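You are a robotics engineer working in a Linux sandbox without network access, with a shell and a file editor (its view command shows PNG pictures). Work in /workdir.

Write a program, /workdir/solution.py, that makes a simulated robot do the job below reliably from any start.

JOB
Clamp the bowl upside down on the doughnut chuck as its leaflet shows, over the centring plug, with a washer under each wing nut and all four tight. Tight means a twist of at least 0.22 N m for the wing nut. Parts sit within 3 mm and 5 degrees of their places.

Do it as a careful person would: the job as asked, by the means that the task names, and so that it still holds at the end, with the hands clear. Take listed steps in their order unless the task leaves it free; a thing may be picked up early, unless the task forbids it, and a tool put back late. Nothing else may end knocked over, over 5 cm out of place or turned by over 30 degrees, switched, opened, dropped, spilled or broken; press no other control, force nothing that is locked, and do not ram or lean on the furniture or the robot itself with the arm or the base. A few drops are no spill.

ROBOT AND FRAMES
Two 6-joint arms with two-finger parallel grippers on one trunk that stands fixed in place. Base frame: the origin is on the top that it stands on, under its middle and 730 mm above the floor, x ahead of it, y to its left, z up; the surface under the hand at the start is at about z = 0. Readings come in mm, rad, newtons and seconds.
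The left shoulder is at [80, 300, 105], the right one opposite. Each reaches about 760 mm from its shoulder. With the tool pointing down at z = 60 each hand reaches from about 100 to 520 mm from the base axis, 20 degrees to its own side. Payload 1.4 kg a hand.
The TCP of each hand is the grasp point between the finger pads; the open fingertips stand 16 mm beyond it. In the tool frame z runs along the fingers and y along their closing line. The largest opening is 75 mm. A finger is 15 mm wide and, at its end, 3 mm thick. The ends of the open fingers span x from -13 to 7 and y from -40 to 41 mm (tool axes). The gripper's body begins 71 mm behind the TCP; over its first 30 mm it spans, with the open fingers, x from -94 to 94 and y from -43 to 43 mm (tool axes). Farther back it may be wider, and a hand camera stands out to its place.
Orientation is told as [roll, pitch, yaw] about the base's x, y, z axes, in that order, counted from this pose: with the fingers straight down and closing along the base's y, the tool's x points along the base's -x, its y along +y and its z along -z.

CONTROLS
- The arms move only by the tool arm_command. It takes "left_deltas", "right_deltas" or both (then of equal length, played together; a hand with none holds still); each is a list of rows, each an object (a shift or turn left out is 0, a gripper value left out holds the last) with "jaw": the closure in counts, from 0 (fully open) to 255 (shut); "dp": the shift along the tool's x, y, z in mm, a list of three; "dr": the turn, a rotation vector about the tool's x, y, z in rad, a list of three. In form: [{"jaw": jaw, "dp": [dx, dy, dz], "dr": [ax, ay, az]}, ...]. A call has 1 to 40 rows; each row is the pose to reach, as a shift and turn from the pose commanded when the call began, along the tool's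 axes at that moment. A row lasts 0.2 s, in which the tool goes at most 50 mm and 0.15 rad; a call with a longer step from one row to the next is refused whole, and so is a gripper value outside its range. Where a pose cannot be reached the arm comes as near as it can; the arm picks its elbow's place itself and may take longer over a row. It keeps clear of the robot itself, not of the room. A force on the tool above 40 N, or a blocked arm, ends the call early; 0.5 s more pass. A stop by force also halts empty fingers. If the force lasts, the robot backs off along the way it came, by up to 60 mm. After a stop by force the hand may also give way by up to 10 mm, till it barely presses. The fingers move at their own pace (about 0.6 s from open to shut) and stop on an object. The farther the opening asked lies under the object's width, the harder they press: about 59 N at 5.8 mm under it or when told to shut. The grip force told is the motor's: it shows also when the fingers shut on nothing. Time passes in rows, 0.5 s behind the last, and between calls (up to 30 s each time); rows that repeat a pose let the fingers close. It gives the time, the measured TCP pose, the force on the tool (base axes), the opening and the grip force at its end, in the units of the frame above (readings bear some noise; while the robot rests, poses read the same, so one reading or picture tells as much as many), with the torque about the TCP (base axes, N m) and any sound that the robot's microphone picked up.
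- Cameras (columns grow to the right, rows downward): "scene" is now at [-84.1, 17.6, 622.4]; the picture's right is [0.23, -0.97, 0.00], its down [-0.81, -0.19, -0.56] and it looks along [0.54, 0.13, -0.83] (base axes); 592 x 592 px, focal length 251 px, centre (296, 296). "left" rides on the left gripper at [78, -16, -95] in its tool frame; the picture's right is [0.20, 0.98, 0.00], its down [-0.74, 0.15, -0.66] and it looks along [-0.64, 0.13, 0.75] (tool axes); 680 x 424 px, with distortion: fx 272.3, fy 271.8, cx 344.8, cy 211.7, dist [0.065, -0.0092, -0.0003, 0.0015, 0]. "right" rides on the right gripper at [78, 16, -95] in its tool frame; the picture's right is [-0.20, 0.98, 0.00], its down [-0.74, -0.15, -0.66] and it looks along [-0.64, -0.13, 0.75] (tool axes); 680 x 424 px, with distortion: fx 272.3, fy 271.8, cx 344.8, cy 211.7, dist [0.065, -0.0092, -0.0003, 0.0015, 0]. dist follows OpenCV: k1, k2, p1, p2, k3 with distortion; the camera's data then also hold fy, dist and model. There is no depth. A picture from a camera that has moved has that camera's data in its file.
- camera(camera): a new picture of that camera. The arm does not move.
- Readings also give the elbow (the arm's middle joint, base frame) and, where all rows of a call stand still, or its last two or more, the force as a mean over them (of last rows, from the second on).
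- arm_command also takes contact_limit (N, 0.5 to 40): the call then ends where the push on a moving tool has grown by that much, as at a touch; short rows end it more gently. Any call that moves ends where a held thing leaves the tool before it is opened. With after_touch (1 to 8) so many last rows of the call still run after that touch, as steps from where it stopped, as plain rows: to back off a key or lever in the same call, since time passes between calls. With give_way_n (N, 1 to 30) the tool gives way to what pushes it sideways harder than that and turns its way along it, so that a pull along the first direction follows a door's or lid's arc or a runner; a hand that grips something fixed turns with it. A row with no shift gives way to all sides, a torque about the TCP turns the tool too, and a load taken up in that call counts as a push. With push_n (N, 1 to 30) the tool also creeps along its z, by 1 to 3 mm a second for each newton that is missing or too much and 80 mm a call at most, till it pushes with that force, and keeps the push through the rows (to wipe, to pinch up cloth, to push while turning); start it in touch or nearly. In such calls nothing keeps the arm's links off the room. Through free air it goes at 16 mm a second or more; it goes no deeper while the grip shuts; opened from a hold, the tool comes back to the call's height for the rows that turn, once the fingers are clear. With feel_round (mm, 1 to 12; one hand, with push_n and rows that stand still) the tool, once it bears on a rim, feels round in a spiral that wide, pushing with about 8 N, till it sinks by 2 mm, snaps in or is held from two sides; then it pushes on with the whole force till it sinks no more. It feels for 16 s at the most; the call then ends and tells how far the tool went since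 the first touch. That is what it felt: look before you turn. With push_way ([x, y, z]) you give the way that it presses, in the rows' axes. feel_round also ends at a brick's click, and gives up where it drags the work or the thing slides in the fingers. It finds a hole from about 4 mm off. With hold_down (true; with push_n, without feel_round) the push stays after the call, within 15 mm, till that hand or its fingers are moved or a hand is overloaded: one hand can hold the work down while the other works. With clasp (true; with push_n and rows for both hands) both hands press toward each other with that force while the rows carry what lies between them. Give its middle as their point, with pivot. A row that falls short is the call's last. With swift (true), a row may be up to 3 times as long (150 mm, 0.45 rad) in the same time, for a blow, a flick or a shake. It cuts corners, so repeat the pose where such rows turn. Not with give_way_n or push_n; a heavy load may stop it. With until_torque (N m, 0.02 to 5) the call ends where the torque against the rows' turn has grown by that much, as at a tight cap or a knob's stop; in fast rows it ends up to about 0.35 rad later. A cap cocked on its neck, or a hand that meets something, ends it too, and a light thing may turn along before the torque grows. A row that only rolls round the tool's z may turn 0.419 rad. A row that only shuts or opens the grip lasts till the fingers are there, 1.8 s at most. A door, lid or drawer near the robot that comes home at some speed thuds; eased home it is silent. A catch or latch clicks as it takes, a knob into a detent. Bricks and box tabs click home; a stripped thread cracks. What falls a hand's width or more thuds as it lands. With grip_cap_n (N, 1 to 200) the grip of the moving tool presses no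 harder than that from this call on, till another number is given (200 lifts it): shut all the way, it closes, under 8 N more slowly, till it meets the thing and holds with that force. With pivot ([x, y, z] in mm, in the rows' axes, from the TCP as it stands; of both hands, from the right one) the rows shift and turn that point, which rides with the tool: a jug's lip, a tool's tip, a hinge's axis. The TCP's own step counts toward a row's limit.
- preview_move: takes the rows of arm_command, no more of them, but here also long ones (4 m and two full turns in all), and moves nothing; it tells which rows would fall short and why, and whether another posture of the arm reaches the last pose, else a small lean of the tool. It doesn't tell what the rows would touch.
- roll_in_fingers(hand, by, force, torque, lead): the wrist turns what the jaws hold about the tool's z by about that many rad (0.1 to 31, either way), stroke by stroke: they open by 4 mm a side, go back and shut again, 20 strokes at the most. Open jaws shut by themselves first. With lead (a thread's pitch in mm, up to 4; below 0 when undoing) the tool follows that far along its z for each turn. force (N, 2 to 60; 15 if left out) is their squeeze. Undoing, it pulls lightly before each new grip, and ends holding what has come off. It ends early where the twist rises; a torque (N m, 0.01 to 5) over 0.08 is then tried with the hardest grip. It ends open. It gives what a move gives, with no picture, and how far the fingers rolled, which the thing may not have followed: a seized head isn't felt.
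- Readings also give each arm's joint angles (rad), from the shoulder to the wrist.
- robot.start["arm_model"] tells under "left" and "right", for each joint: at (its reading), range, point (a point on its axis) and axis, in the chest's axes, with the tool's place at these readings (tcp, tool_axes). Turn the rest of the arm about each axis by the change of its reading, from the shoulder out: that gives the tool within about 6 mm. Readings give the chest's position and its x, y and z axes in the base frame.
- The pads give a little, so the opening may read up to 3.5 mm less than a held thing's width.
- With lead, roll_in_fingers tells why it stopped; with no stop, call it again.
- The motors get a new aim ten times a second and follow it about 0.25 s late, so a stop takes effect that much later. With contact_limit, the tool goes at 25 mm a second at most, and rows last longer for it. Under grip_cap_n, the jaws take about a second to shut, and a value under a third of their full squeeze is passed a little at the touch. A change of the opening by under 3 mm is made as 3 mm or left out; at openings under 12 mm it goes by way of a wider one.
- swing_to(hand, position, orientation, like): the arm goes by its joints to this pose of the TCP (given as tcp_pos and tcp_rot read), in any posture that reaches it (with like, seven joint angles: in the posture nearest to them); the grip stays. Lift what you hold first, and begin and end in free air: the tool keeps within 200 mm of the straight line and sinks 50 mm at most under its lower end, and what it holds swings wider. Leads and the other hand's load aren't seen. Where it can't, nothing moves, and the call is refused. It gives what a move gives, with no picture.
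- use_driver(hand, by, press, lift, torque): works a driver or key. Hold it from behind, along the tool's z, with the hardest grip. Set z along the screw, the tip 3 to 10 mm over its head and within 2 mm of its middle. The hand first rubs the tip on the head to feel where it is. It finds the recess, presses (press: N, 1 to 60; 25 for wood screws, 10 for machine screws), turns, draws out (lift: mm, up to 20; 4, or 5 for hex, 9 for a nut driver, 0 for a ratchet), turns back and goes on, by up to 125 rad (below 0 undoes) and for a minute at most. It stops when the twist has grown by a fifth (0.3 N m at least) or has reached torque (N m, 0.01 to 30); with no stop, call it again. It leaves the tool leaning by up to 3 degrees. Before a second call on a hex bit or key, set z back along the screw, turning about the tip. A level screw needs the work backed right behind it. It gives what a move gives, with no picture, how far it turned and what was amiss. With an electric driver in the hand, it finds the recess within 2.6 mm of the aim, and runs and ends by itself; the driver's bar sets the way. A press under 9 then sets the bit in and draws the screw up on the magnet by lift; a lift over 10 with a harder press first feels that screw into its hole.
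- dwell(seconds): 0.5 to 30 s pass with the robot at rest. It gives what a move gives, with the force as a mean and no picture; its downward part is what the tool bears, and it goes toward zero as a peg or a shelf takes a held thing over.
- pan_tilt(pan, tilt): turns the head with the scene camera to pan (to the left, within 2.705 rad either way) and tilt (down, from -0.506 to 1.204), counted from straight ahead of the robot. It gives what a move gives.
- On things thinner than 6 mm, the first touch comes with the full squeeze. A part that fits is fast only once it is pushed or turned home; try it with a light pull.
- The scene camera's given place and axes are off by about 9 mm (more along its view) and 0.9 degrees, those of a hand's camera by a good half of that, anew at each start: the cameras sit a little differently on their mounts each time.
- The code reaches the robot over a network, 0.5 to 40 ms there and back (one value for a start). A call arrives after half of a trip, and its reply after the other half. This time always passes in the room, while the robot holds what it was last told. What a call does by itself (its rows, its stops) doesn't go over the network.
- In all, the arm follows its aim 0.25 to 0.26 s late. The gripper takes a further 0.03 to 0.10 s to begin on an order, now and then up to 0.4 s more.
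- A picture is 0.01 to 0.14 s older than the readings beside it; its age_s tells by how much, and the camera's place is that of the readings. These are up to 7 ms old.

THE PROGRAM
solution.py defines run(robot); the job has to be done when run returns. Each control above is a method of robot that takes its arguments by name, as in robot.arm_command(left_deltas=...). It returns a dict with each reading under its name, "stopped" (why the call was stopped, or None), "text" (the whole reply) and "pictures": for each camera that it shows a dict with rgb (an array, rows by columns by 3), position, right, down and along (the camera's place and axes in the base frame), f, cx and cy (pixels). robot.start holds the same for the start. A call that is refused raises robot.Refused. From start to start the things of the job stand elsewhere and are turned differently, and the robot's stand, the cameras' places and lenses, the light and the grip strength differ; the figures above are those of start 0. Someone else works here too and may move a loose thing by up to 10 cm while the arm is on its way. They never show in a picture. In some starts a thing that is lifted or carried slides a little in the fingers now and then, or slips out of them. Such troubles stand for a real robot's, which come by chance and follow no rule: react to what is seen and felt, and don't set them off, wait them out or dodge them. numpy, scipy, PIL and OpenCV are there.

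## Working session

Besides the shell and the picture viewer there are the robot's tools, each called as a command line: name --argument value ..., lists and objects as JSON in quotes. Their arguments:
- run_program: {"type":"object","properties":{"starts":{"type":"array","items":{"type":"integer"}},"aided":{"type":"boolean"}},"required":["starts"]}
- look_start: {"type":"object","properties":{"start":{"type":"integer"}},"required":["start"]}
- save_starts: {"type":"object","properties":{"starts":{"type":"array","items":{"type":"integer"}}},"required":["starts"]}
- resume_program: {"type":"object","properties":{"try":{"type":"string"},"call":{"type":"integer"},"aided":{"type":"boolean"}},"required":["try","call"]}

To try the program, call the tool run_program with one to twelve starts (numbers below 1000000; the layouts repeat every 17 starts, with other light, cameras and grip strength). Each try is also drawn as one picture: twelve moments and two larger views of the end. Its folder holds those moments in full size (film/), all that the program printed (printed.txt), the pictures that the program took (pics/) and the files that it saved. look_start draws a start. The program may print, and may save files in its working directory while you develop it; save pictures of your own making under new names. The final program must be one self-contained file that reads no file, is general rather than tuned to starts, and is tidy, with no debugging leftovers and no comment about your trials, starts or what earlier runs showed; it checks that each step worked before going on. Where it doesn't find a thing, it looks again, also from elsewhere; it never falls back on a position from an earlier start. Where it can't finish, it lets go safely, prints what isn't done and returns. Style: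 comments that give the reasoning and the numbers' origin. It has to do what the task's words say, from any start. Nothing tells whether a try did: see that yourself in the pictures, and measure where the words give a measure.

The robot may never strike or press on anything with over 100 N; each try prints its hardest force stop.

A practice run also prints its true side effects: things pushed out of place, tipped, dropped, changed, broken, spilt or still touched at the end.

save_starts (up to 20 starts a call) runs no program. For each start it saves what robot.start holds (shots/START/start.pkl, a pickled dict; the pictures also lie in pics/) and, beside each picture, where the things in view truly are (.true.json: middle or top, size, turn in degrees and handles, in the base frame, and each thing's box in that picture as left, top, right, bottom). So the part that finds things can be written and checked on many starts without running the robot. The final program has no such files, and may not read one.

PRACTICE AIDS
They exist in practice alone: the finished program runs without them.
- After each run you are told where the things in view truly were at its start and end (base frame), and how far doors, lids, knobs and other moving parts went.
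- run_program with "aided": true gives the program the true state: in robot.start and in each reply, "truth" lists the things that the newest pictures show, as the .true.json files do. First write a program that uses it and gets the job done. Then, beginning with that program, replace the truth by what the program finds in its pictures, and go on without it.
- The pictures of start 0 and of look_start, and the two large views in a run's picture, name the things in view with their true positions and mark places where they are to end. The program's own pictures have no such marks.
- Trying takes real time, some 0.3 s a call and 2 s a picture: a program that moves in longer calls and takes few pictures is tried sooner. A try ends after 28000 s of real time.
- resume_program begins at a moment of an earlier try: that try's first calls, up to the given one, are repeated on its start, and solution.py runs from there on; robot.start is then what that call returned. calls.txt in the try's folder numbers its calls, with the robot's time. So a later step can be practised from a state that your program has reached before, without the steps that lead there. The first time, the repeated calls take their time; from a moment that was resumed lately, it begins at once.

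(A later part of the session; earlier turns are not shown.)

```bash
cd /workdir && ls && wc -l src/*.py && ls runs | tail -5
```

```text
__pycache__
arr.py
build.py
cal.py
cal3.pkl
calall.py
data
dev.py
dev_full.py
dev_lim.py
dev_nuts.py
dm.py
e1.py
e2.py
e3.py
ed.py
exp.py
exp_drag.py
exp_nut.py
exp_rub.py
exp_spin.py
ext.py
fitk.py
geo.py
harness.py
kin.py
layouts.py
lib.py
lib_v0.py
lib_v1.py
mont.py
padsearch.py
pics
pk.py
runs
sfit.py
sfm.py
shapefit.py
shots
slips.py
sm.py
solution.py
solution_fallback1.py
src
src_v0
src_v1
src_v2
src_v3
src_v4
start0
sv.py
t1.py
t10.py
t11.py
t12.py
t13.py
t14.py
t15.py
t16.py
t17.py
t18.py
t19.py
t2.py
t20.py
t21.py
t22.out
t22.py
t23.py
t24.py
t25.py
t26.py
t27.py
t28.py
t29.py
t3.py
t30.py
t31.py
t32.py
t33.py
t34.py
t35.py
t36.py
t4.py
t40.py
t41.py
t42.py
t43.py
t44.py
t45.py
t46.py
t47.py
t48.py
t49.py
t5.py
t50.py
t51.py
t52.py
t53.py
t54.py
t55.py
t6.py
t7.py
t8.py
t9.py
truthlib.py
view
vis.py
why.py
why2.py
   195 src/a_base.py
   115 src/b_shapes.py
   133 src/c_space.py
   202 src/d_arm.py
   131 src/e_parts.py
   141 src/f_bench.py
   175 src/g_sight.py
   124 src/h_calib.py
   121 src/i_look.py
   253 src/j_survey.py
   205 src/k_plan.py
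   186 src/l_hands.py
   120 src/m_job.py
   284 src/n_nuts.py
    57 src/o_run.py
  2442 total
061_start45
062_start35
062_start38
063_start34
063_start49
```

```bash
cd /workdir && cat src/n_nuts.py
```

```text
# ---------------------------------------------------------------- the nuts

NUT_SEAT = RING_SEAT + RING_THICKNESS + WASHER_THICKNESS - 0.8  # the cork gives a little
OVER_NUTS = OVER_STUDS + 12
# The job asks for 0.22 N m. The wrist's own friction reads as 0.1, so this is about 0.4 on the nut.
TIGHT = 0.5
# A nut can be held with the hand turned on by so many strides from the grip across the wing tips. From 5 to 7
# the pads lie on the boss, and at 7 a wing lies on a pad as well, so that nothing can slip. At 8 and 9 the
# closing fingers push the nut on until it lies as at 7, which is rough for a nut that is nearly tight.
# These are the costs, in strides.
HOLDS = np.tile([14, np.inf, np.inf, np.inf, np.inf, 7, 5, 0, 9, 12, np.inf, np.inf], 2)
PUSHED = np.maximum(np.arange(24) % 12 - 7, 0)
# The opening that takes in the wings at each turn. Less than the widest is used only where there is no room for that.
WINGS_ACROSS = SPAN * np.abs(np.cos(STRIDE * np.arange(24))) + 14
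OPENINGS = (GRIPS[NUT].opening, 34)
FLICKED = 30 * DEG  # where a flick leaves a wing, counted from the hand's heading
SHOVE = 28.0        # on a wing, 14 mm from the axis, this is 0.33 N m and 4 N of the joints' friction
SHOVED = 10.0       # how far past the axis a shove goes; the wing would slip off at 15


def poking(lean):
    """The tool's pose when the front of the shut fingers' end, which is 13 mm broad, is over the origin at a wing's height."""
    return shift(-np.minimum(10.6 / np.tan(lean * DEG), 13 * np.cos(lean * DEG)), 0, 9) @ pinch(lean, 0)


def flick(lean):
    """Tool poses, over a nut's foot, by which the shut fingertips push it on by half a turn.

    They push twice: across its near side, then along its left. The wing slips off after about 16 mm, but its
    0.05 N m bend the soft arm by 25 mm or more, less so along the fingers, and each push goes on beyond that.
    """
    across, along = 43 + 14 * np.sin(lean * DEG) ** 2, 19 + 24 * np.cos(lean * DEG)
    way = [(8, 12, 17), (-10, -21, 17), (-10, -21, 4), (-10, -21, 0), *np.linspace((-10, -21, 0), (-10, across - 20, 0), 5),
           (-7, across - 9, 0), (-2, across, 0), (-2, across, 0), (-20, 30, 0), (-21, 16, 0), (-19, 16, 0),
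           (-8, 16, 0), (8, 16, 0), (along, 7, 4)]
    return shift(*np.transpose(way)) @ poking(lean)


FLICKS = np.array([flick(lean) for lean in LEANS[LEANS > 10]])


def screwed(pose, angle):
    """A nut's pose after so many rad clockwise."""
    return pose @ rot(Z, -angle) @ shift(z=-PITCH * angle / (2 * np.pi))


class Clamping(Job):
    """Starts the nuts, spins them down with a fingertip, and tightens them stroke by stroke."""

    def nut_on(self, at):
        for nut in self.all_of(NUT):
            if np.linalg.norm((place(inv(self.chuck.pose) @ nut.pose) - at)[:2]) < 5 and nut.pose[Z, 3] > NUT_SEAT - 5:
                nut.done = True
                return nut
        return None

    def look_on_stud(self, at):
        """A nut that has gone missing may be on its stud all the same, at any height and heading."""
        nut = self.enter(NUT, self.chuck.pose @ shift(at[X], at[Y], NUT_SEAT + 4), (3, 3, 3.5, 0.01, 0.01, 0.9))
        if self.check(nut, 2) and len(nut.sights) < 2:
            self.things.remove(nut)

    def on_stud(self, at, pose):
        """The pose on that stud's axis with the same height and heading."""
        return shift(*apply(self.chuck.pose, [at])[0, :2], pose[Z, 3]) @ rot(Z, heading(pose[:3, X]))

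    def turn(self, arm, pose, angle, **options):
        """Turn the tool about a nut's axis, and return the nut's pose after that."""
        way = screwed(pose, np.linspace(0, angle, int(abs(angle) / 0.13) + 2)[1:])
        arm.follow(arm.posture(way @ inv(arm.hold)), point=place(arm.hold), **options)
        return way[-1]

    def start_nut(self, at):
        """Set a nut on a stud and turn it under a light push, until a pull shows that the thread has taken it."""
        arm, on_chuck = self.bring_over(NUT, at)
        stop = Stop(shift(z=STUD_TOP) @ self.chuck.pose @ on_chuck @ ROUND, 6, 0)
        angle = STRIDE * np.clip(free_strides(self.table(NUT, stop, inv(arm.hold)[None]))[self.number(arm), 0, 0], 1, 6)
        for attempt in range(5):
            target = self.aim(arm, on_chuck)
            try:
                self.lower(arm, target, STUD_TOP - 5)
                self.rub(arm, target, (0.5 + 0.2 * attempt, 0.15))
                pose = shift(z=self.height(arm, target) - 1) @ target
                pose = self.turn(arm, pose, angle, force=-PRESS * UP)
                # A loose nut follows this pull by 8 mm or more; on the thread, the wrist gives 3 at most.
                height = self.height(arm, target)
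                arm.follow(arm.posture(shift(z=5) @ arm.pose), force=4 * UP, point=place(arm.hold))
                if self.height(arm, target) < height + 5:
                    arm.glide(pose @ inv(arm.hold), stride=3)
                    break
            except Setback:
                # It may be on the thread by now, so it must not be carried off. A look will tell.
                pose = self.on_stud(at, arm.pose @ arm.hold)
                break
            arm.glide(shift(z=14) @ pose @ inv(arm.hold))
            self.turn(arm, shift(z=14) @ pose, -angle)
        else:
            raise Setback("the wing nut does not take the thread")
        self.let_go(arm, GRIPS[NUT].opening, OVER_NUTS - pose[Z, 3])
        nut = self.enter(NUT, pose, (1, 1, 2, 0.02, 0.02, 0.15))
        self.look(arm)
        if not self.check(nut):
            raise Setback("the wing nut has not stayed on its stud")

    def spin(self, nut, at, halves):
        """Flick a nut on by so many half turns."""
        foot = shift(*place(self.on_stud(at, nut.pose)))
        tools = shift(z=-PITCH * halves / 2) @ foot @ ROUND[:, None, None] @ FLICKS[:, [3, 10, -2, -1]]
        costs = [self.costs(arm, tools, 17, 0, nut).max(axis=-1) + parked(arm) for arm in self.arms.values()]
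        if np.isinf(costs).all():
            raise Setback("no hand can spin the wing nut")
        number, turn, lean = np.unravel_index(np.argmin(costs), np.shape(costs))
        arm, foot = list(self.arms.values())[number], foot @ ROUND[turn]
        self.approach(arm, foot @ FLICKS[lean, 1], 3, 0)
        foot = shift(*self.misjudged(self.look(arm), place(foot))) @ foot
        # Now and then a flick misses, so only a look can tell how far the nut has got.
        self.revise(nut, self.on_stud(at, shift(z=-0.4 * PITCH * halves) @ foot @ rot(Z, FLICKED)),
                    (0.5, 0.5, 0.6 + 0.2 * halves, 0.01, 0.01, 0.7))
        for done in range(halves):
            way = arm.posture(shift(z=-0.4 * PITCH * done) @ foot @ FLICKS[lean])
            arm.follow(way[int(done == 0):-3])
            with contextlib.suppress(Stopped):
                arm.follow(way[-3:], contact_limit=25)
        self.rise(arm, 17)
        arm.follow(way[1])
        self.look(arm)

    def shove(self, nut, at):
        """Push a wing on along the shut fingers, where the arm is stiff. Returns how far it went and whether it is tight."""
        pose, tips = self.on_stud(at, nut.pose), (0, 0, TIP)
        wings = np.tile(np.arange(70, 151, 5), 2) * DEG  # where the wing may lie, counted from the hand's heading
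        feet = pose @ rot(Z, np.repeat([0, np.pi], len(wings) // 2) - wings)
        lines, backs = np.clip(SPAN / 2 * np.sin(wings) - 2, 10.5, 15), SPAN / 2 * np.minimum(np.cos(wings), 0) - 7
        starts, ends = ((feet @ shift(x, lines))[:, None] @ poking(LEANS[LEANS > 45]) for x in (backs, SHOVED))
        costs = [self.costs(arm, starts, 17, 0, nut) + self.costs(arm, ends, 17, 0, nut) + 8 * np.abs(wings[:, None] - 100 * DEG)
                 for arm in self.arms.values()]
        if np.isinf(costs).all():
            raise Setback("no hand can turn the wing nut on")
        number, k, lean = np.unravel_index(np.argmin(costs), np.shape(costs))
        arm, way = list(self.arms.values())[number], feet[k, :3, X]
        self.approach(arm, starts[k, lean], 17, 0)
        start = shift(*self.misjudged(self.look(arm), place(pose))) @ starts[k, lean]
        arm.glide(start, stride=6)
        arm.settle(start, tips, within=1.5, height=1.5, angle=0.03, tries=4)
        gone, lead, tight = 0.0, 2.0, False
        while backs[k] + gone < SHOVED and not tight and lead < 2 * SHOVE:
            arm.follow(arm.posture(shift(*(gone + 3) * way) @ start), force=lead * way, point=tips)
            before, gone = gone, way @ (apply(arm.pose, [tips]) - apply(start, [tips]))[0]
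            lead += 4 * (gone < before + 2)
            tight = gone < before + 2 and -way @ arm.force > SHOVE
        arm.follow(arm.posture(shift(*(gone - 3) * way) @ start))
        self.rise(arm, 17)
        angle = max(wings[k] - np.arctan2(lines[k] - 2, backs[k] + gone), 0)
        self.revise(nut, screwed(pose, angle), (0.5, 0.5, 0.5, 0.01, 0.01, 0.3))
        self.look(arm)
        return angle, tight

    def ways_to_turn(self, nut, pose, opening):
        """Costs, free strides and merits of holding a nut, each by arm, turn of the hand and lean."""
        costs = np.array([self.costs(arm, pose @ ROUND[:, None] @ FROM_ABOVE, OVER_NUTS - pose[Z, 3], opening, nut)
                          for arm in self.arms.values()])
        strides = free_strides(costs)
        costs[:, WINGS_ACROSS > opening] = np.inf
        return costs, strides, np.where(strides > 0, np.minimum(strides + PUSHED[:, None], 12) - costs - HOLDS[:, None], -np.inf)

    def reach_nut(self, nut, at, opening):
        """Bring open fingers round a nut from above. Returns the arm, the nut's pose as it meets it, and the way to hold it."""
        for _ in range(3):
            pose = self.on_stud(at, nut.pose)
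            merits = self.ways_to_turn(nut, pose, opening)[2]
            if np.isinf(merits.max()):
                raise Setback("the wing nut does not lie as expected")
            number, turn, lean = np.unravel_index(np.argmax(merits), merits.shape)
            arm = list(self.arms.values())[number]
            self.approach(arm, pose @ ROUND[turn] @ FROM_ABOVE[lean], OVER_NUTS - pose[Z, 3], opening)
            shot = self.look(arm)
            if abs(heading((inv(pose) @ nut.pose)[:3, X])) < 0.12:
                break
        pose = shift(*self.misjudged(shot, place(pose)) + (nut.pose - pose)[Z, 3] * UP) @ pose
        arm.hold = inv(ROUND[turn] @ FROM_ABOVE[lean])
        arm.glide(pose @ inv(arm.hold), stride=6)
        arm.settle(pose @ inv(arm.hold), (0, 0, TIP), within=1.5, height=1.5, angle=0.03, tries=3)
        return arm, pose, turn, lean

    def swing_back(self, arm, nut, pose, turn, lean):
        """Turn the open fingers back for the next stroke, unless coming anew from above gains much. Returns the hand's new turn."""
        costs, _, merits = self.ways_to_turn(nut, pose, arm.opening)
        turns = (turn - np.arange(16)) % 24
        free = np.cumprod(np.isfinite(costs[self.number(arm), turns[1:], lean]))
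        options = np.where(np.r_[1, free], merits[self.number(arm), turns, lean], -np.inf)
        back = np.argmax(options)
        if options[back] <= merits.max() - 4:
            return None
        self.turn(arm, pose, -back * STRIDE)
        return turns[back]

    def stroke(self, arm, pose, angle):
        """Turn a nut that is held. Returns its pose, how far it went and whether it is tight."""
        # Against a tight nut the twist grows by 0.06 N m a degree, and by a third of that as a nut comes to bear.
        done, step = 0.0, 4 * DEG
        while done < angle - 1e-6:
            step = min(step, angle - done)
            pose, done = self.turn(arm, pose, step), done + step
            # Both measures are noisy, and the joints' lag reads a little higher than the motors' torque.
            twist = min(arm.twist, -arm.exerted(place(arm.hold))[3] - 0.07)
            if twist > TIGHT:
                return pose, done, True
            step = min(2 * step, 20 * DEG) if twist < 0.2 else 4 * DEG
        return pose, done, False

    def wind(self, nut, at, angle, opening):
        """Take hold of a nut and turn it, stroke after stroke. Returns how far it went and whether it is tight."""
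        arm, pose, turn, lean = self.reach_nut(nut, at, opening)
        start, doubt, done = pose, 1.0, 0.0
        try:
            while turn is not None:
                strides = self.ways_to_turn(nut, pose, opening)[1][self.number(arm), turn, lean]
                width = arm.shut(55)
                if width < BOSS - 3 or (width > SPAN - 3) != (turn % 12 == 0):
                    if width < BOSS - 3:
                        self.lose(nut)
                    raise Setback(f"the fingers closed to {width:.0f} mm on the wing nut")
                pose, done, turn = screwed(pose, PUSHED[turn] * STRIDE), done + PUSHED[turn] * STRIDE, turn - PUSHED[turn]
                arm.hold = inv(ROUND[turn] @ FROM_ABOVE[lean])
                pose, part, tight = self.stroke(arm, pose, np.clip(angle - done, 0.05, max(strides, 1) * STRIDE))
                arm.open(opening)
                if tight:
                    # Under that twist the wrist gives, and pads on the boss slip until a wing catches.
                    lost = 0.08 + STRIDE * (turn % 12 > 0) * (7 - turn % 12)
                    pose, part = screwed(pose, -lost), part - lost
                done += part
                turn = None if tight or done > angle - 1e-6 else self.swing_back(arm, nut, pose, turn, lean)
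            doubt = 0.4 if BOSS + 4 < width < SPAN - 3 else 0.1
        finally:
            self.revise(nut, self.on_stud(at, nut.pose @ inv(start) @ pose), (0.5, 0.5, 0.4 + doubt / 2, 0.01, 0.01, doubt))
        self.rise(arm, OVER_NUTS - pose[Z, 3])
        self.look(arm)
        return done, tight

    def drive(self, at, angle):
        """Turn a nut on by an angle, or until it is tight. Returns how far it went and whether it is."""
        nut, done, tight = self.nut_on(at), 0.0, False
        while done < angle - 1e-6 and not tight:
            if self.calibration.doubt_of_turn(nut) > 0.2 and not self.check(nut, len(nut.sights) + 1):
                raise Setback("the wing nut is not on its stud")
            # At the edge of the arms' reach there are headings at which no hand can hold it.
            openings = [o for o in OPENINGS if self.ways_to_turn(nut, self.on_stud(at, nut.pose), o)[2].max() > -np.inf]
            part, tight = self.wind(nut, at, angle - done, openings[0]) if openings else self.shove(nut, at)
            done += part if tight else max(part, STRIDE)
        return done, tight

    def run_down(self, at):
        """Put a nut on a stud and spin it down to just over its washer. The ring rocks on the bowl, so none may go first."""
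        if self.nut_on(at) is None and self.missing(NUT) > 0:
            self.look_on_stud(at)
        for count in range(8):
            if self.nut_on(at) is None:
                self.start_nut(at)
            nut = self.nut_on(at)
            if nut is None or not self.check(nut):
                raise Setback("the wing nut is not on its stud")
            # It may meet its washer early where the opposite nut has tipped the ring.
            left = nut.pose[Z, 3] - NUT_SEAT
            if left < 0.8 + 0.2 * count:
                return
            self.spin(nut, at, int(np.clip(2 * (left - 0.2) / PITCH, 1, 12)))
        raise Setback("the wing nut does not go down")

    def pull_up(self, at):
        if self.nut_on(at) is None:
            self.run_down(at)
        return self.drive(at, np.pi)

    def tighten(self):
        """Crosswise, half a turn at most at a time, until a whole round finds every nut tight already."""
        firm = 0
        for at in [STUDS[k] for k in (0, 2, 1, 3)] * 12:
            angle, tight = self.persist(self.pull_up, at)
            firm = firm + 1 if tight and angle < 20 * DEG else int(tight)
            if firm == 4:
                return
        raise Setback("the wing nuts do not get tight")
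```

```bash
cd /workdir && cat src/d_arm.py src/e_parts.py
```

```text
# ---------------------------------------------------------------- the arms

# The servos act like springs (N m per rad: torque read over distance from the command), and a
# joint comes to rest about DRAG short of its command, and by DRAG_PER_LOAD more for each N m that it bears.
STIFFNESS = np.array([80.0, 80, 80, 10, 10, 10])
DRAG = np.array([3.2, 2.3, 2.5, 5, 6, 6]) * 1e-3
DRAG_PER_LOAD = np.array([0, 1, 1, 2.5, 0, 0]) * 1e-3
OPEN = 75.0
DOWNWARD = np.diag([-1.0, 1, -1])  # the tool's axes from which its orientation is counted

# What is fitted anew for each arm: joint offsets, sag per N m of weight, the first joint's backlash,
# the seat of the arm and that of its camera. Guesses and spreads are those of calibrations by camera.
OFFSETS, SAG, SLACK, SEAT, MOUNT = slice(0, 6), slice(6, 10), 10, slice(11, 17), slice(17, 23)
ARM_GUESS = np.r_[0, 0.007, 0, 0, 0, 0, 5e-4, 6e-4, 0.009, 0.016, -0.002, 0, 0, 0, 0, -0.0145, 0, np.zeros(6)]
ARM_SPREAD = np.r_[0.008, 0.008, 0.01, 0.04, 0.03, 0.045, 4e-4, 4e-4, 0.004, 0.004, 0.001,
                   3, 3, 3, 0.005, 0.006, 1e-5, 4, 3.5, 6, 0.007, 0.007, 0.007]
# The hand is read within millimetres even where the wrist is degrees off, so the seat makes up for
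# what the wrist's offsets do to the TCP in a common posture.
WRIST_LEVERS = jacobian("left", np.array([0, 0.44, 1.33, 1.37, 0, 0]))[:3] * [0, 0, 0, 1, 1, 1]


def joint_errors(side, errors, q, slack):
    """True joint angles less the read ones."""
    out = errors[..., OFFSETS] + np.zeros(np.shape(q))
    out[..., 1:5] += errors[..., SAG] * weight_torque(side, q)[..., 1:5]
    out[..., 0] += errors[..., SLACK] * slack
    return out


def seat(side, errors):
    step = errors[..., SEAT].copy()
    step[..., :3] -= errors[..., OFFSETS] @ WRIST_LEVERS.T
    return SHOULDER[side] @ nudge(step) @ inv(SHOULDER[side])


def true_tool(side, errors, q, slack):
    return seat(side, errors) @ forward(side, q + joint_errors(side, errors, q, slack))


class Arm:
    """One arm: its readings, its fitted errors, and moves in true coordinates."""

    def __init__(self, robot, side):
        self.robot, self.side, self.other = robot, side, None
        self.errors = ARM_GUESS.copy()
        self.slack = 0.0          # which side of its backlash the first joint lies on, -1 to 1
        self.opening = OPEN       # as last asked for
        self.held = None          # the kind of thing in the fingers ...
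        self.hold = None          # ... its pose in the tool's frame ...
        self.held_width = 0.0     # ... and what the fingers read on it
        self.unlucky = []         # postures in which the present step has met a setback
        self.read(robot.start)
        self.aim = self.q.copy()  # the posture last commanded
        self.mount = inv(forward(side, self.q)) @ camera_pose(robot.start["pictures"][side])

    def read(self, reply):
        """Take in a reply. Angles read in steps of 0.1 degree, the TCP finer, so they are merged."""
        side = self.side
        a = np.array(reply[side + "_joint angles"], float)
        mirror = -1 if side == "left" else 1
        q = np.array([mirror * a[0], a[1], a[3], a[4], mirror * (a[5] - np.pi / 2), mirror * a[6]])
        told = shift(*reply[side + "_tcp_pos"])
        told[:3, :3] = Rotation.from_euler("xyz", reply[side + "_tcp_rot"]).as_matrix() @ DOWNWARD
        weight = 1 / np.repeat([0.1, 6e-4], 3)
        J = jacobian(side, q) * weight[:, None]
        self.q = q + np.linalg.solve(J.T @ J + np.eye(6) / 8e-4 ** 2, J.T @ (gap(forward(side, q), told) * weight))
        self.width = reply[side + "_gripper_width"]
        self.squeeze = reply[side + "_finger_force"]
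        self.force, self.twist = np.array(reply[side + "_wrist_force"]), reply[side + "_moment"][Z]

    @property
    def pose(self):
        return true_tool(self.side, self.errors, self.q, self.slack)

    def posture(self, T):
        """The readings at which the tool is truly at T."""
        q = inverse(self.side, inv(seat(self.side, self.errors)) @ T)
        return q - joint_errors(self.side, self.errors, q, 0)

    def links(self, q):
        return seat(self.side, self.errors) @ frames(self.side, q + joint_errors(self.side, self.errors, q, 0))

    def drag(self, q):
        return DRAG + DRAG_PER_LOAD * np.abs(weight_torque(self.side, q))

    def strain(self, q, force=(0, 0, 0), point=(0, 0, 0), torque=(0, 0, 0)):
        """How far the command must lead to carry the load and to exert a force and torque."""
        need = jacobian(self.side, q, point).T @ np.r_[np.multiply(force, 1e-3), torque]
        if self.held is not None:
            need += jacobian(self.side, q, place(self.hold))[Z] * 9.81e-3 * GRIPS[self.held].mass
        return need / STIFFNESS

    def exerted(self, point=(0, 0, 0)):
        """Force at a point of the tool, and torque about the upright, that explain the joints' lag."""
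        lag, drag = self.aim - self.q - self.strain(self.q), self.drag(self.q)
        J = jacobian(self.side, self.q, point)[[0, 1, 2, 5]].T * [1e-3, 1e-3, 1e-3, 1]
        return np.linalg.lstsq(J / (STIFFNESS * drag)[:, None], lag / drag, rcond=None)[0]

    def play(self, postures, opening=None, pace=1.0, **options):
        """Command postures one after the other, in as many rows and calls as the limits ask for."""
        rows, at = [], self.aim
        for q in np.clip(postures, LOWEST + 0.005, HIGHEST - 0.005):
            for count in itertools.count(1):
                way = np.linspace(at, q, count + 1)
                T = forward(self.side, way)
                steps = np.linalg.norm(step_of(inv(T[:-1]) @ T[1:]).reshape(-1, 2, 3), axis=2)
                if (steps < np.multiply(pace, (46, 0.14))).all():
                    break
            rows.extend(way[1:])
            at = q
        for first in range(0, len(rows), 40):
            part = np.array(rows[first:first + 40])
            steps = step_of(inv(forward(self.side, self.aim)) @ forward(self.side, part))
            deltas = [{"dp": s[:3].tolist(), "dr": s[3:].tolist()} for s in steps]
            if opening is not None:
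                deltas[0]["jaw"] = int(round(255 * (1 - opening / OPEN)))
                self.opening = opening
            before = self.q
            reply = self.robot.arm_command(**{self.side + "_deltas": deltas}, **options)
            self.read(reply)
            self.aim = part[-1]
            trail = self.q[0] - np.r_[before[0], part[:, 0]]
            far = trail[np.abs(trail) > 0.015]
            self.slack = np.sign(far[-1]) if far.size else np.clip(self.slack + trail[0] / 0.002, -1, 1)
            short = "out of reach" in reply["text"]
            if reply["stopped"]:
                # A stop sets the command of both arms to where they are.
                self.other.read(reply)
                self.aim, self.other.aim = self.q.copy(), self.other.q.copy()
            elif short:
                short = np.linalg.norm(place(forward(self.side, self.aim) - forward(self.side, self.q))) > 20
                self.rest()
            # A knock on a held thing can pass for its loss; the fingers tell whether it is still there.
            alarm = re.search(r"row (\d+).*left the tool", reply["stopped"] or "")
            if alarm and (self.held is None or abs(self.width - self.held_width) < 1):
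                return self.play(np.reshape(rows[first + int(alarm[1]):], (-1, 6)), pace=pace, **options)
            if reply["stopped"] or short:
                raise Stopped(f"the {self.side} arm stopped short ({reply['stopped'] or 'out of reach'})")

    def rest(self):
        """Command the posture that the arm has. Rows count from the last command, so that must be known."""
        T, q, mirror = forward(self.side, self.q), self.q, -1 if self.side == "left" else 1
        self.aim = q.copy()
        with contextlib.suppress(self.robot.Refused):
            self.read(self.robot.swing_to(
                hand=self.side, position=place(T).tolist(),
                orientation=Rotation.from_matrix(T[:3, :3] @ DOWNWARD).as_euler("xyz").tolist(),
                like=[mirror * q[0], q[1], 0, q[2], q[3], mirror * q[4] + np.pi / 2, mirror * q[5]]))

    def follow(self, postures, force=(0, 0, 0), point=(0, 0, 0), **options):
        """Go through postures, leading each joint by its drag, its load and a force (or one for each posture)."""
        postures = np.atleast_2d(postures)
        if np.isnan(postures).any():
            raise Setback(f"out of the {self.side} arm's reach")
        aims, at = [], self.q
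        for q, push in zip(postures, np.broadcast_to(force, (len(postures), 3))):
            aims.append(q + self.drag(q) * np.clip((q - at) / 0.004, -1, 1) + self.strain(q, push, point))
            at = q
        self.play(aims, **options)

    def glide(self, T, stride=10.0, **options):
        """Go straight to T, so many mm a row."""
        step = step_of(inv(self.pose) @ T)
        count = int(max(np.linalg.norm(step[:3]) / stride, np.linalg.norm(step[3:]) / 0.12)) + 1
        self.follow(self.posture(between(self.pose, T, count)), **options)

    def settle(self, T, point=(0, 0, 0), within=0.6, height=1.2, angle=0.015, tries=12):
        """Bring a point of the tool to its place in T, in free air. Returns the miss in mm.

        The joints stick and then slip by about 5 mrad, so small corrections cannot be shared out
        among all six. Each try moves only the set of joints that promises the smallest miss.
        """
        weight = 1 / np.array([within, within, height, angle, angle, angle])
        extra = np.zeros(6)
        for attempt in range(tries + 1):
            q = self.q
            miss = gap(self.pose @ shift(*point), T @ shift(*point)) * weight
            if attempt == tries or (np.linalg.norm(miss[:3]) < 1 and np.linalg.norm(miss[3:]) < 1.5):
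                return np.linalg.norm(miss[:2]) * within
            J, options = jacobian(self.side, q, point) * weight[:, None], []
            for chosen in list(itertools.product((False, True), repeat=6))[1:]:
                move = np.linalg.lstsq(J * chosen, miss, rcond=None)[0]
                move = np.sign(move) * np.maximum(np.abs(move), 0.0035) * chosen
                options.append((np.sum((miss - J @ move) ** 2) + np.sum((0.0015 * J * chosen) ** 2), move))
            move = min(options, key=lambda o: o[0])[1]
            extra = np.where(move * extra > 0, extra, 0)
            self.play([q + move + 0.8 * self.drag(q) * np.sign(move) + extra + self.strain(q)])
            extra = np.where(np.abs(self.q - q) > 0.002, 0, extra + 0.002 * np.sign(move))

    def shut(self, force):
        """Close on what is between the fingers; a capped grip takes about a second."""
        self.play([self.aim] * 6, opening=0, grip_cap_n=force)
        return self.width

    def open(self, opening):
        """Open the fingers; a wrist that is wound up is eased first, or it would spring."""
        self.held = None
        if np.abs(self.aim - self.q).max() > 0.03:
            self.play([self.q])
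        self.play([self.aim] * 2, opening=opening)


# ---------------------------------------------------------------- the things of the job

FLAT = (0.3, 0.004)  # spread of height and tilt for what lies flat on the top


class Kind:
    """What a thing looks like and how much room it takes, in its own frame (z up from its foot)."""

    def __init__(self, name, shape, solids=(), turns=0, rests=(np.eye(4),), give=FLAT, tint=None):
        self.name, self.shape, self.solids = name, shape, solids
        self.turns = turns  # how often it looks the same in a full turn; 0 for a round thing
        self.rests = rests  # the poses in which it is found ...
        self.give = give    # ... and their spread in height and tilt
        self.tint = tint    # weights of L, a and b, and the least that it differs from the bench by them
        self.small = shape.radius < 30

    def spread(self, across, turn):
        """Of a pose at rest whose place and heading are known that well."""
        return np.array([across, across, self.give[0], self.give[1], self.give[1], turn if self.turns else 1e-3])

    def headings(self, step):
        """Turns about the upright that give each look once, so many rad apart."""
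        return rot(Z, np.arange(0, 2 * np.pi / self.turns - 1e-6, step) if self.turns else np.zeros(1))


WOOD, METAL = ((0, 0, 1), 12), ((0, -1, 0), -8)  # yellower than the bench; hardly redder
# All measures were taken from pictures of the hand cameras.
CHUCK_TOP, STUD_TOP, RING_SEAT, RING_THICKNESS, WASHER_THICKNESS = 48.0, 104.5, 80.0, 12.0, 2.0
STUDS = [(80 * np.cos(a), 80 * np.sin(a), 0) for a in np.arange(45, 360, 90) * DEG]  # in order round the chuck
PEGS = [(x, -24, 0) for x in (-84, -28, 28, 84)]
PEG_SHOULDER = 18.0
WING = [(7.6, 1.5), (12, 3.1), (16.8, 8.1), (18.4, 11.5), (19.4, 15.1), (17.9, 18.6), (14.1, 19.6), (10, 16.6), (6.4, 10)]
WING_TIP = 15.0  # height of the nut's widest place
PITCH = 1.25     # M8


CHUCK = Kind("chuck",
             Shape(rod(94.8, 30.3, CHUCK_TOP, 48), rod(4.6, CHUCK_TOP, 58.3, 12),
                   *[lathe([(0, CHUCK_TOP), (3.8, CHUCK_TOP), (3.8, STUD_TOP - 0.7), (3.1, STUD_TOP), (0, STUD_TOP)], 12, at)
                     for at in STUDS]),
             [drum(95, 0, CHUCK_TOP)] + [drum(4, 0, STUD_TOP, T=shift(*at)) for at in STUDS], turns=4, tint=WOOD)
PLUG = Kind("plug", Shape(lathe([(0, 0), (54.3, 0), (54.3, 3.5), (51.4, 8.5), (15.8, 6.5), (15.8, 23), (0, 23)], 36), crease=0.9),
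            [drum(53.5, 0, 8), drum(15.5, 0, 25)], tint=((1, 0, 1), 15))
BOWL = Kind("bowl", Shape(lathe([(0, 0), (61.5, 0), (60.5, 10), (57.5, 20), (52.2, 29), (44.5, 37), (32.5, 43), (22.6, 44),
                                 (24.5, 56), (0, 56)], 36)),
            [drum(61.5, 0, 18), drum(56, 0, 29), drum(48, 0, 37), drum(38, 0, 43), drum(24.5, 0, 56)],
            tint=((0, 1, 0), 12))
# The ring's holes and its cork lining count only as lines on its top.
RING = Kind("ring", Shape(lathe([(47, 0), (95, 0), (95, 12), (47, 12)], 48), lathe([(44.4, 4), (47, 4), (47, 12), (44, 12)], 32),
                          *[rod(4.5, 11, 12.02, 12, at) for at in STUDS]),
            [drum(95, 0, RING_THICKNESS, bore=44.5)], turns=4, rests=[shift(z=8)], give=(7, 0.09), tint=WOOD)
WASHER = Kind("washer", Shape(lathe([(4.5, 0), (12, 0), (12, 2), (4.5, 2)], 24)), [drum(12, 0, 2)], tint=METAL)
NUT = Kind("wing nut", Shape(lathe([(4.5, 0), (8, 0), (6.4, 10.2), (4.5, 10.2)], 16),
                             *[capped([[(way * x, way * y, z) for x, z in WING] for y in (1.3, -1.3)]) for way in (1, -1)], glossy=True),
           [drum(8, 0, 10), crate((-19.3, -1.3, 4), (19.3, 1.3, 19.5))], turns=2,
           rests=[shift(z=z) @ rot(X, tilt * DEG) @ shift(z=-10)  # lying, leaning on an edge, standing
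                  for z, tilt in ((6.3, 96), (6.3, -96), (13, 122), (13, -122), (10, 0))],
           give=(3, 0.2), tint=METAL)
BOARD = Kind("peg board", Shape(brick((-110, -46, 0), (110, 46, 7)),
                                *[lathe([(0, 7), (5.3, 7), (5.3, 18), (3, 18), (3, 22), (0, 22)], 12, at) for at in PEGS]),
             [crate((-110, -46, 0), (110, 46, 7))] + [drum(5.3, 0, 22, T=shift(*at)) for at in PEGS], turns=1, tint=WOOD)
REST = Kind("ring rest", Shape(brick((-85, -41, 0), (85, -29, 15)), brick((-85, 29, 0), (85, 41, 15)), brick((-6, -29, 0), (6, 29, 4))),
            [crate((-85, -41, 0), (85, 41, 16))], turns=2, tint=((-1, 0, 0), 3))
# The leaflet leans back from its lower edge, its print toward -y; every other panel gives the lines between them.
SHEET = shift(0, -96, 0) @ rot(X, 61 * DEG)
PRINT = [brick((-210, 0, -1), (210, 303, 0))] + [brick((x, y, 0), (x + 100, y + 132, 0.1))
                                                 for x, y in ((-200, 10), (-100, 142), (0, 10), (100, 142))]
LEAFLET = Kind("leaflet", Shape(*[(apply(SHEET, corners), faces) for corners, faces in PRINT]),
               [crate((-210, 0, -110), (210, 303, 0), SHEET)], turns=1)
# Sections of a finger: z, near and far edge along x, and the thickness at each.
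FINGER = [(-62, 5.3, -65, 27, 8), (-51, 5.3, -54.3, 24.4, 7), (-10.8, 5.3, -28.6, 7.4, 4), (16.8, 5.3, -7.4, 2.4, 2.4)]


def finger_pair(width, grow=0.0, sections=FINGER):
    inner = width / 2 + 0.7 - grow
    one = np.array([[(far - grow, inner, z + grow), (near + grow, inner, z + grow), (near + grow, inner + a + 2 * grow, z + grow),
                     (far - grow, inner + b + 2 * grow, z + grow)] for z, near, far, a, b in sections])
    return capped(one), capped(one[:, ::-1] * [1, -1, 1])


def fingers(width):
    return Kind("fingers", Shape(*finger_pair(width), crease=-1), turns=1)


PALM = brick((-94, -66, -100), (6, 66, -48))


def hand_shape(width):
    """All of the hand that stands in its camera's way, with half a millimetre for blur."""
    return Shape(*finger_pair(width, 0.5), PALM)


def pinch(leans, depth):
    """Tool poses that close along y on the origin, with the fingers' lowest corner so deep below it."""
    leans = np.asarray(leans) * DEG
    along = np.clip(leans / 0.5, -1, 1) * FINGER_EDGE  # the point of the fingers' end that lies under the origin
    lowest = (FINGER_EDGE - np.abs(along)) * np.abs(np.sin(leans))
    return shift(z=lowest - depth) @ pointing(0, leans) @ shift(-along, 0, -TIP)


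class Grip:
    """How a kind is held. A family of grasps is (tool poses in the thing's frame, the width that the fingers read, cost)."""

    def __init__(self, families, spare, squeeze, mass):
        self.grasps = np.vstack([poses for poses, _, _ in families])
        self.widths, self.costs = np.vstack([np.tile(rest, (len(poses), 1)) for poses, *rest in families]).T
        self.openings, self.opening = self.widths + spare, self.widths[0] + spare
        self.squeeze, self.mass = squeeze, mass


# At a little over 50 degrees the camera meets the bench, so the steps are finer there.
LEANS = np.r_[np.arange(-27.5, 41, 7.5), 46, 50.5, 56, np.arange(62.5, 86, 7.5)]
QUARTER = rot(Z, np.pi / 2)
SPAN, BOSS = 37.8, 13.0  # what the fingers read across a nut's wings and across its boss
FROM_ABOVE = shift(z=WING_TIP) @ QUARTER @ pinch(LEANS, 11)
GRIPS = {
    PLUG: Grip([(shift(z=18) @ pinch(LEANS, 7.5), 31, 0)], spare=21, squeeze=40, mass=0.06),   # by its knob
    BOWL: Grip([(shift(z=52) @ pinch(LEANS, 6.5), 47.5, 0)], spare=20, squeeze=45, mass=0.1),  # by its foot
    # By its wall, between two holes and either way round. Fingers that reached deeper would meet the bowl.
    RING: Grip([(rot(Z, a * DEG) @ shift(0, 69.7, 9) @ rot(Z, way) @ pinch(LEANS, 4.5), 49.8, 0)
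                for a in (-22, -11, 0, 11, 22) for way in (0, np.pi)], spare=18, squeeze=55, mass=0.17),
    # By its rim: deep in the fingers where there is room below it, with the very tips on a bare top.
    WASHER: Grip([(shift(z=1) @ pinch(LEANS, depth), 22.9, cost) for depth, cost in ((5.5, 0), (1.5, 3))],
                 spare=13, squeeze=50, mass=0.006),
    # Standing or lying by the tips of its wings; lying also along its boss, to get it out of a corner.
    NUT: Grip([(FROM_ABOVE, SPAN, 0)]
              + [(shift(z=WING_TIP) @ rot(X, tilt * DEG) @ QUARTER @ pinch(np.arange(-35, 46, 8), 5.5), SPAN, 0) for tilt in (96, -96)]
              + [(shift(z=6) @ rot(X, tilt * DEG) @ pinch((-35, -25, -10, 10, 30, 45), 5), BOSS, 2) for tilt in (90, -90)],
              spare=15, squeeze=25, mass=0.012)}
```

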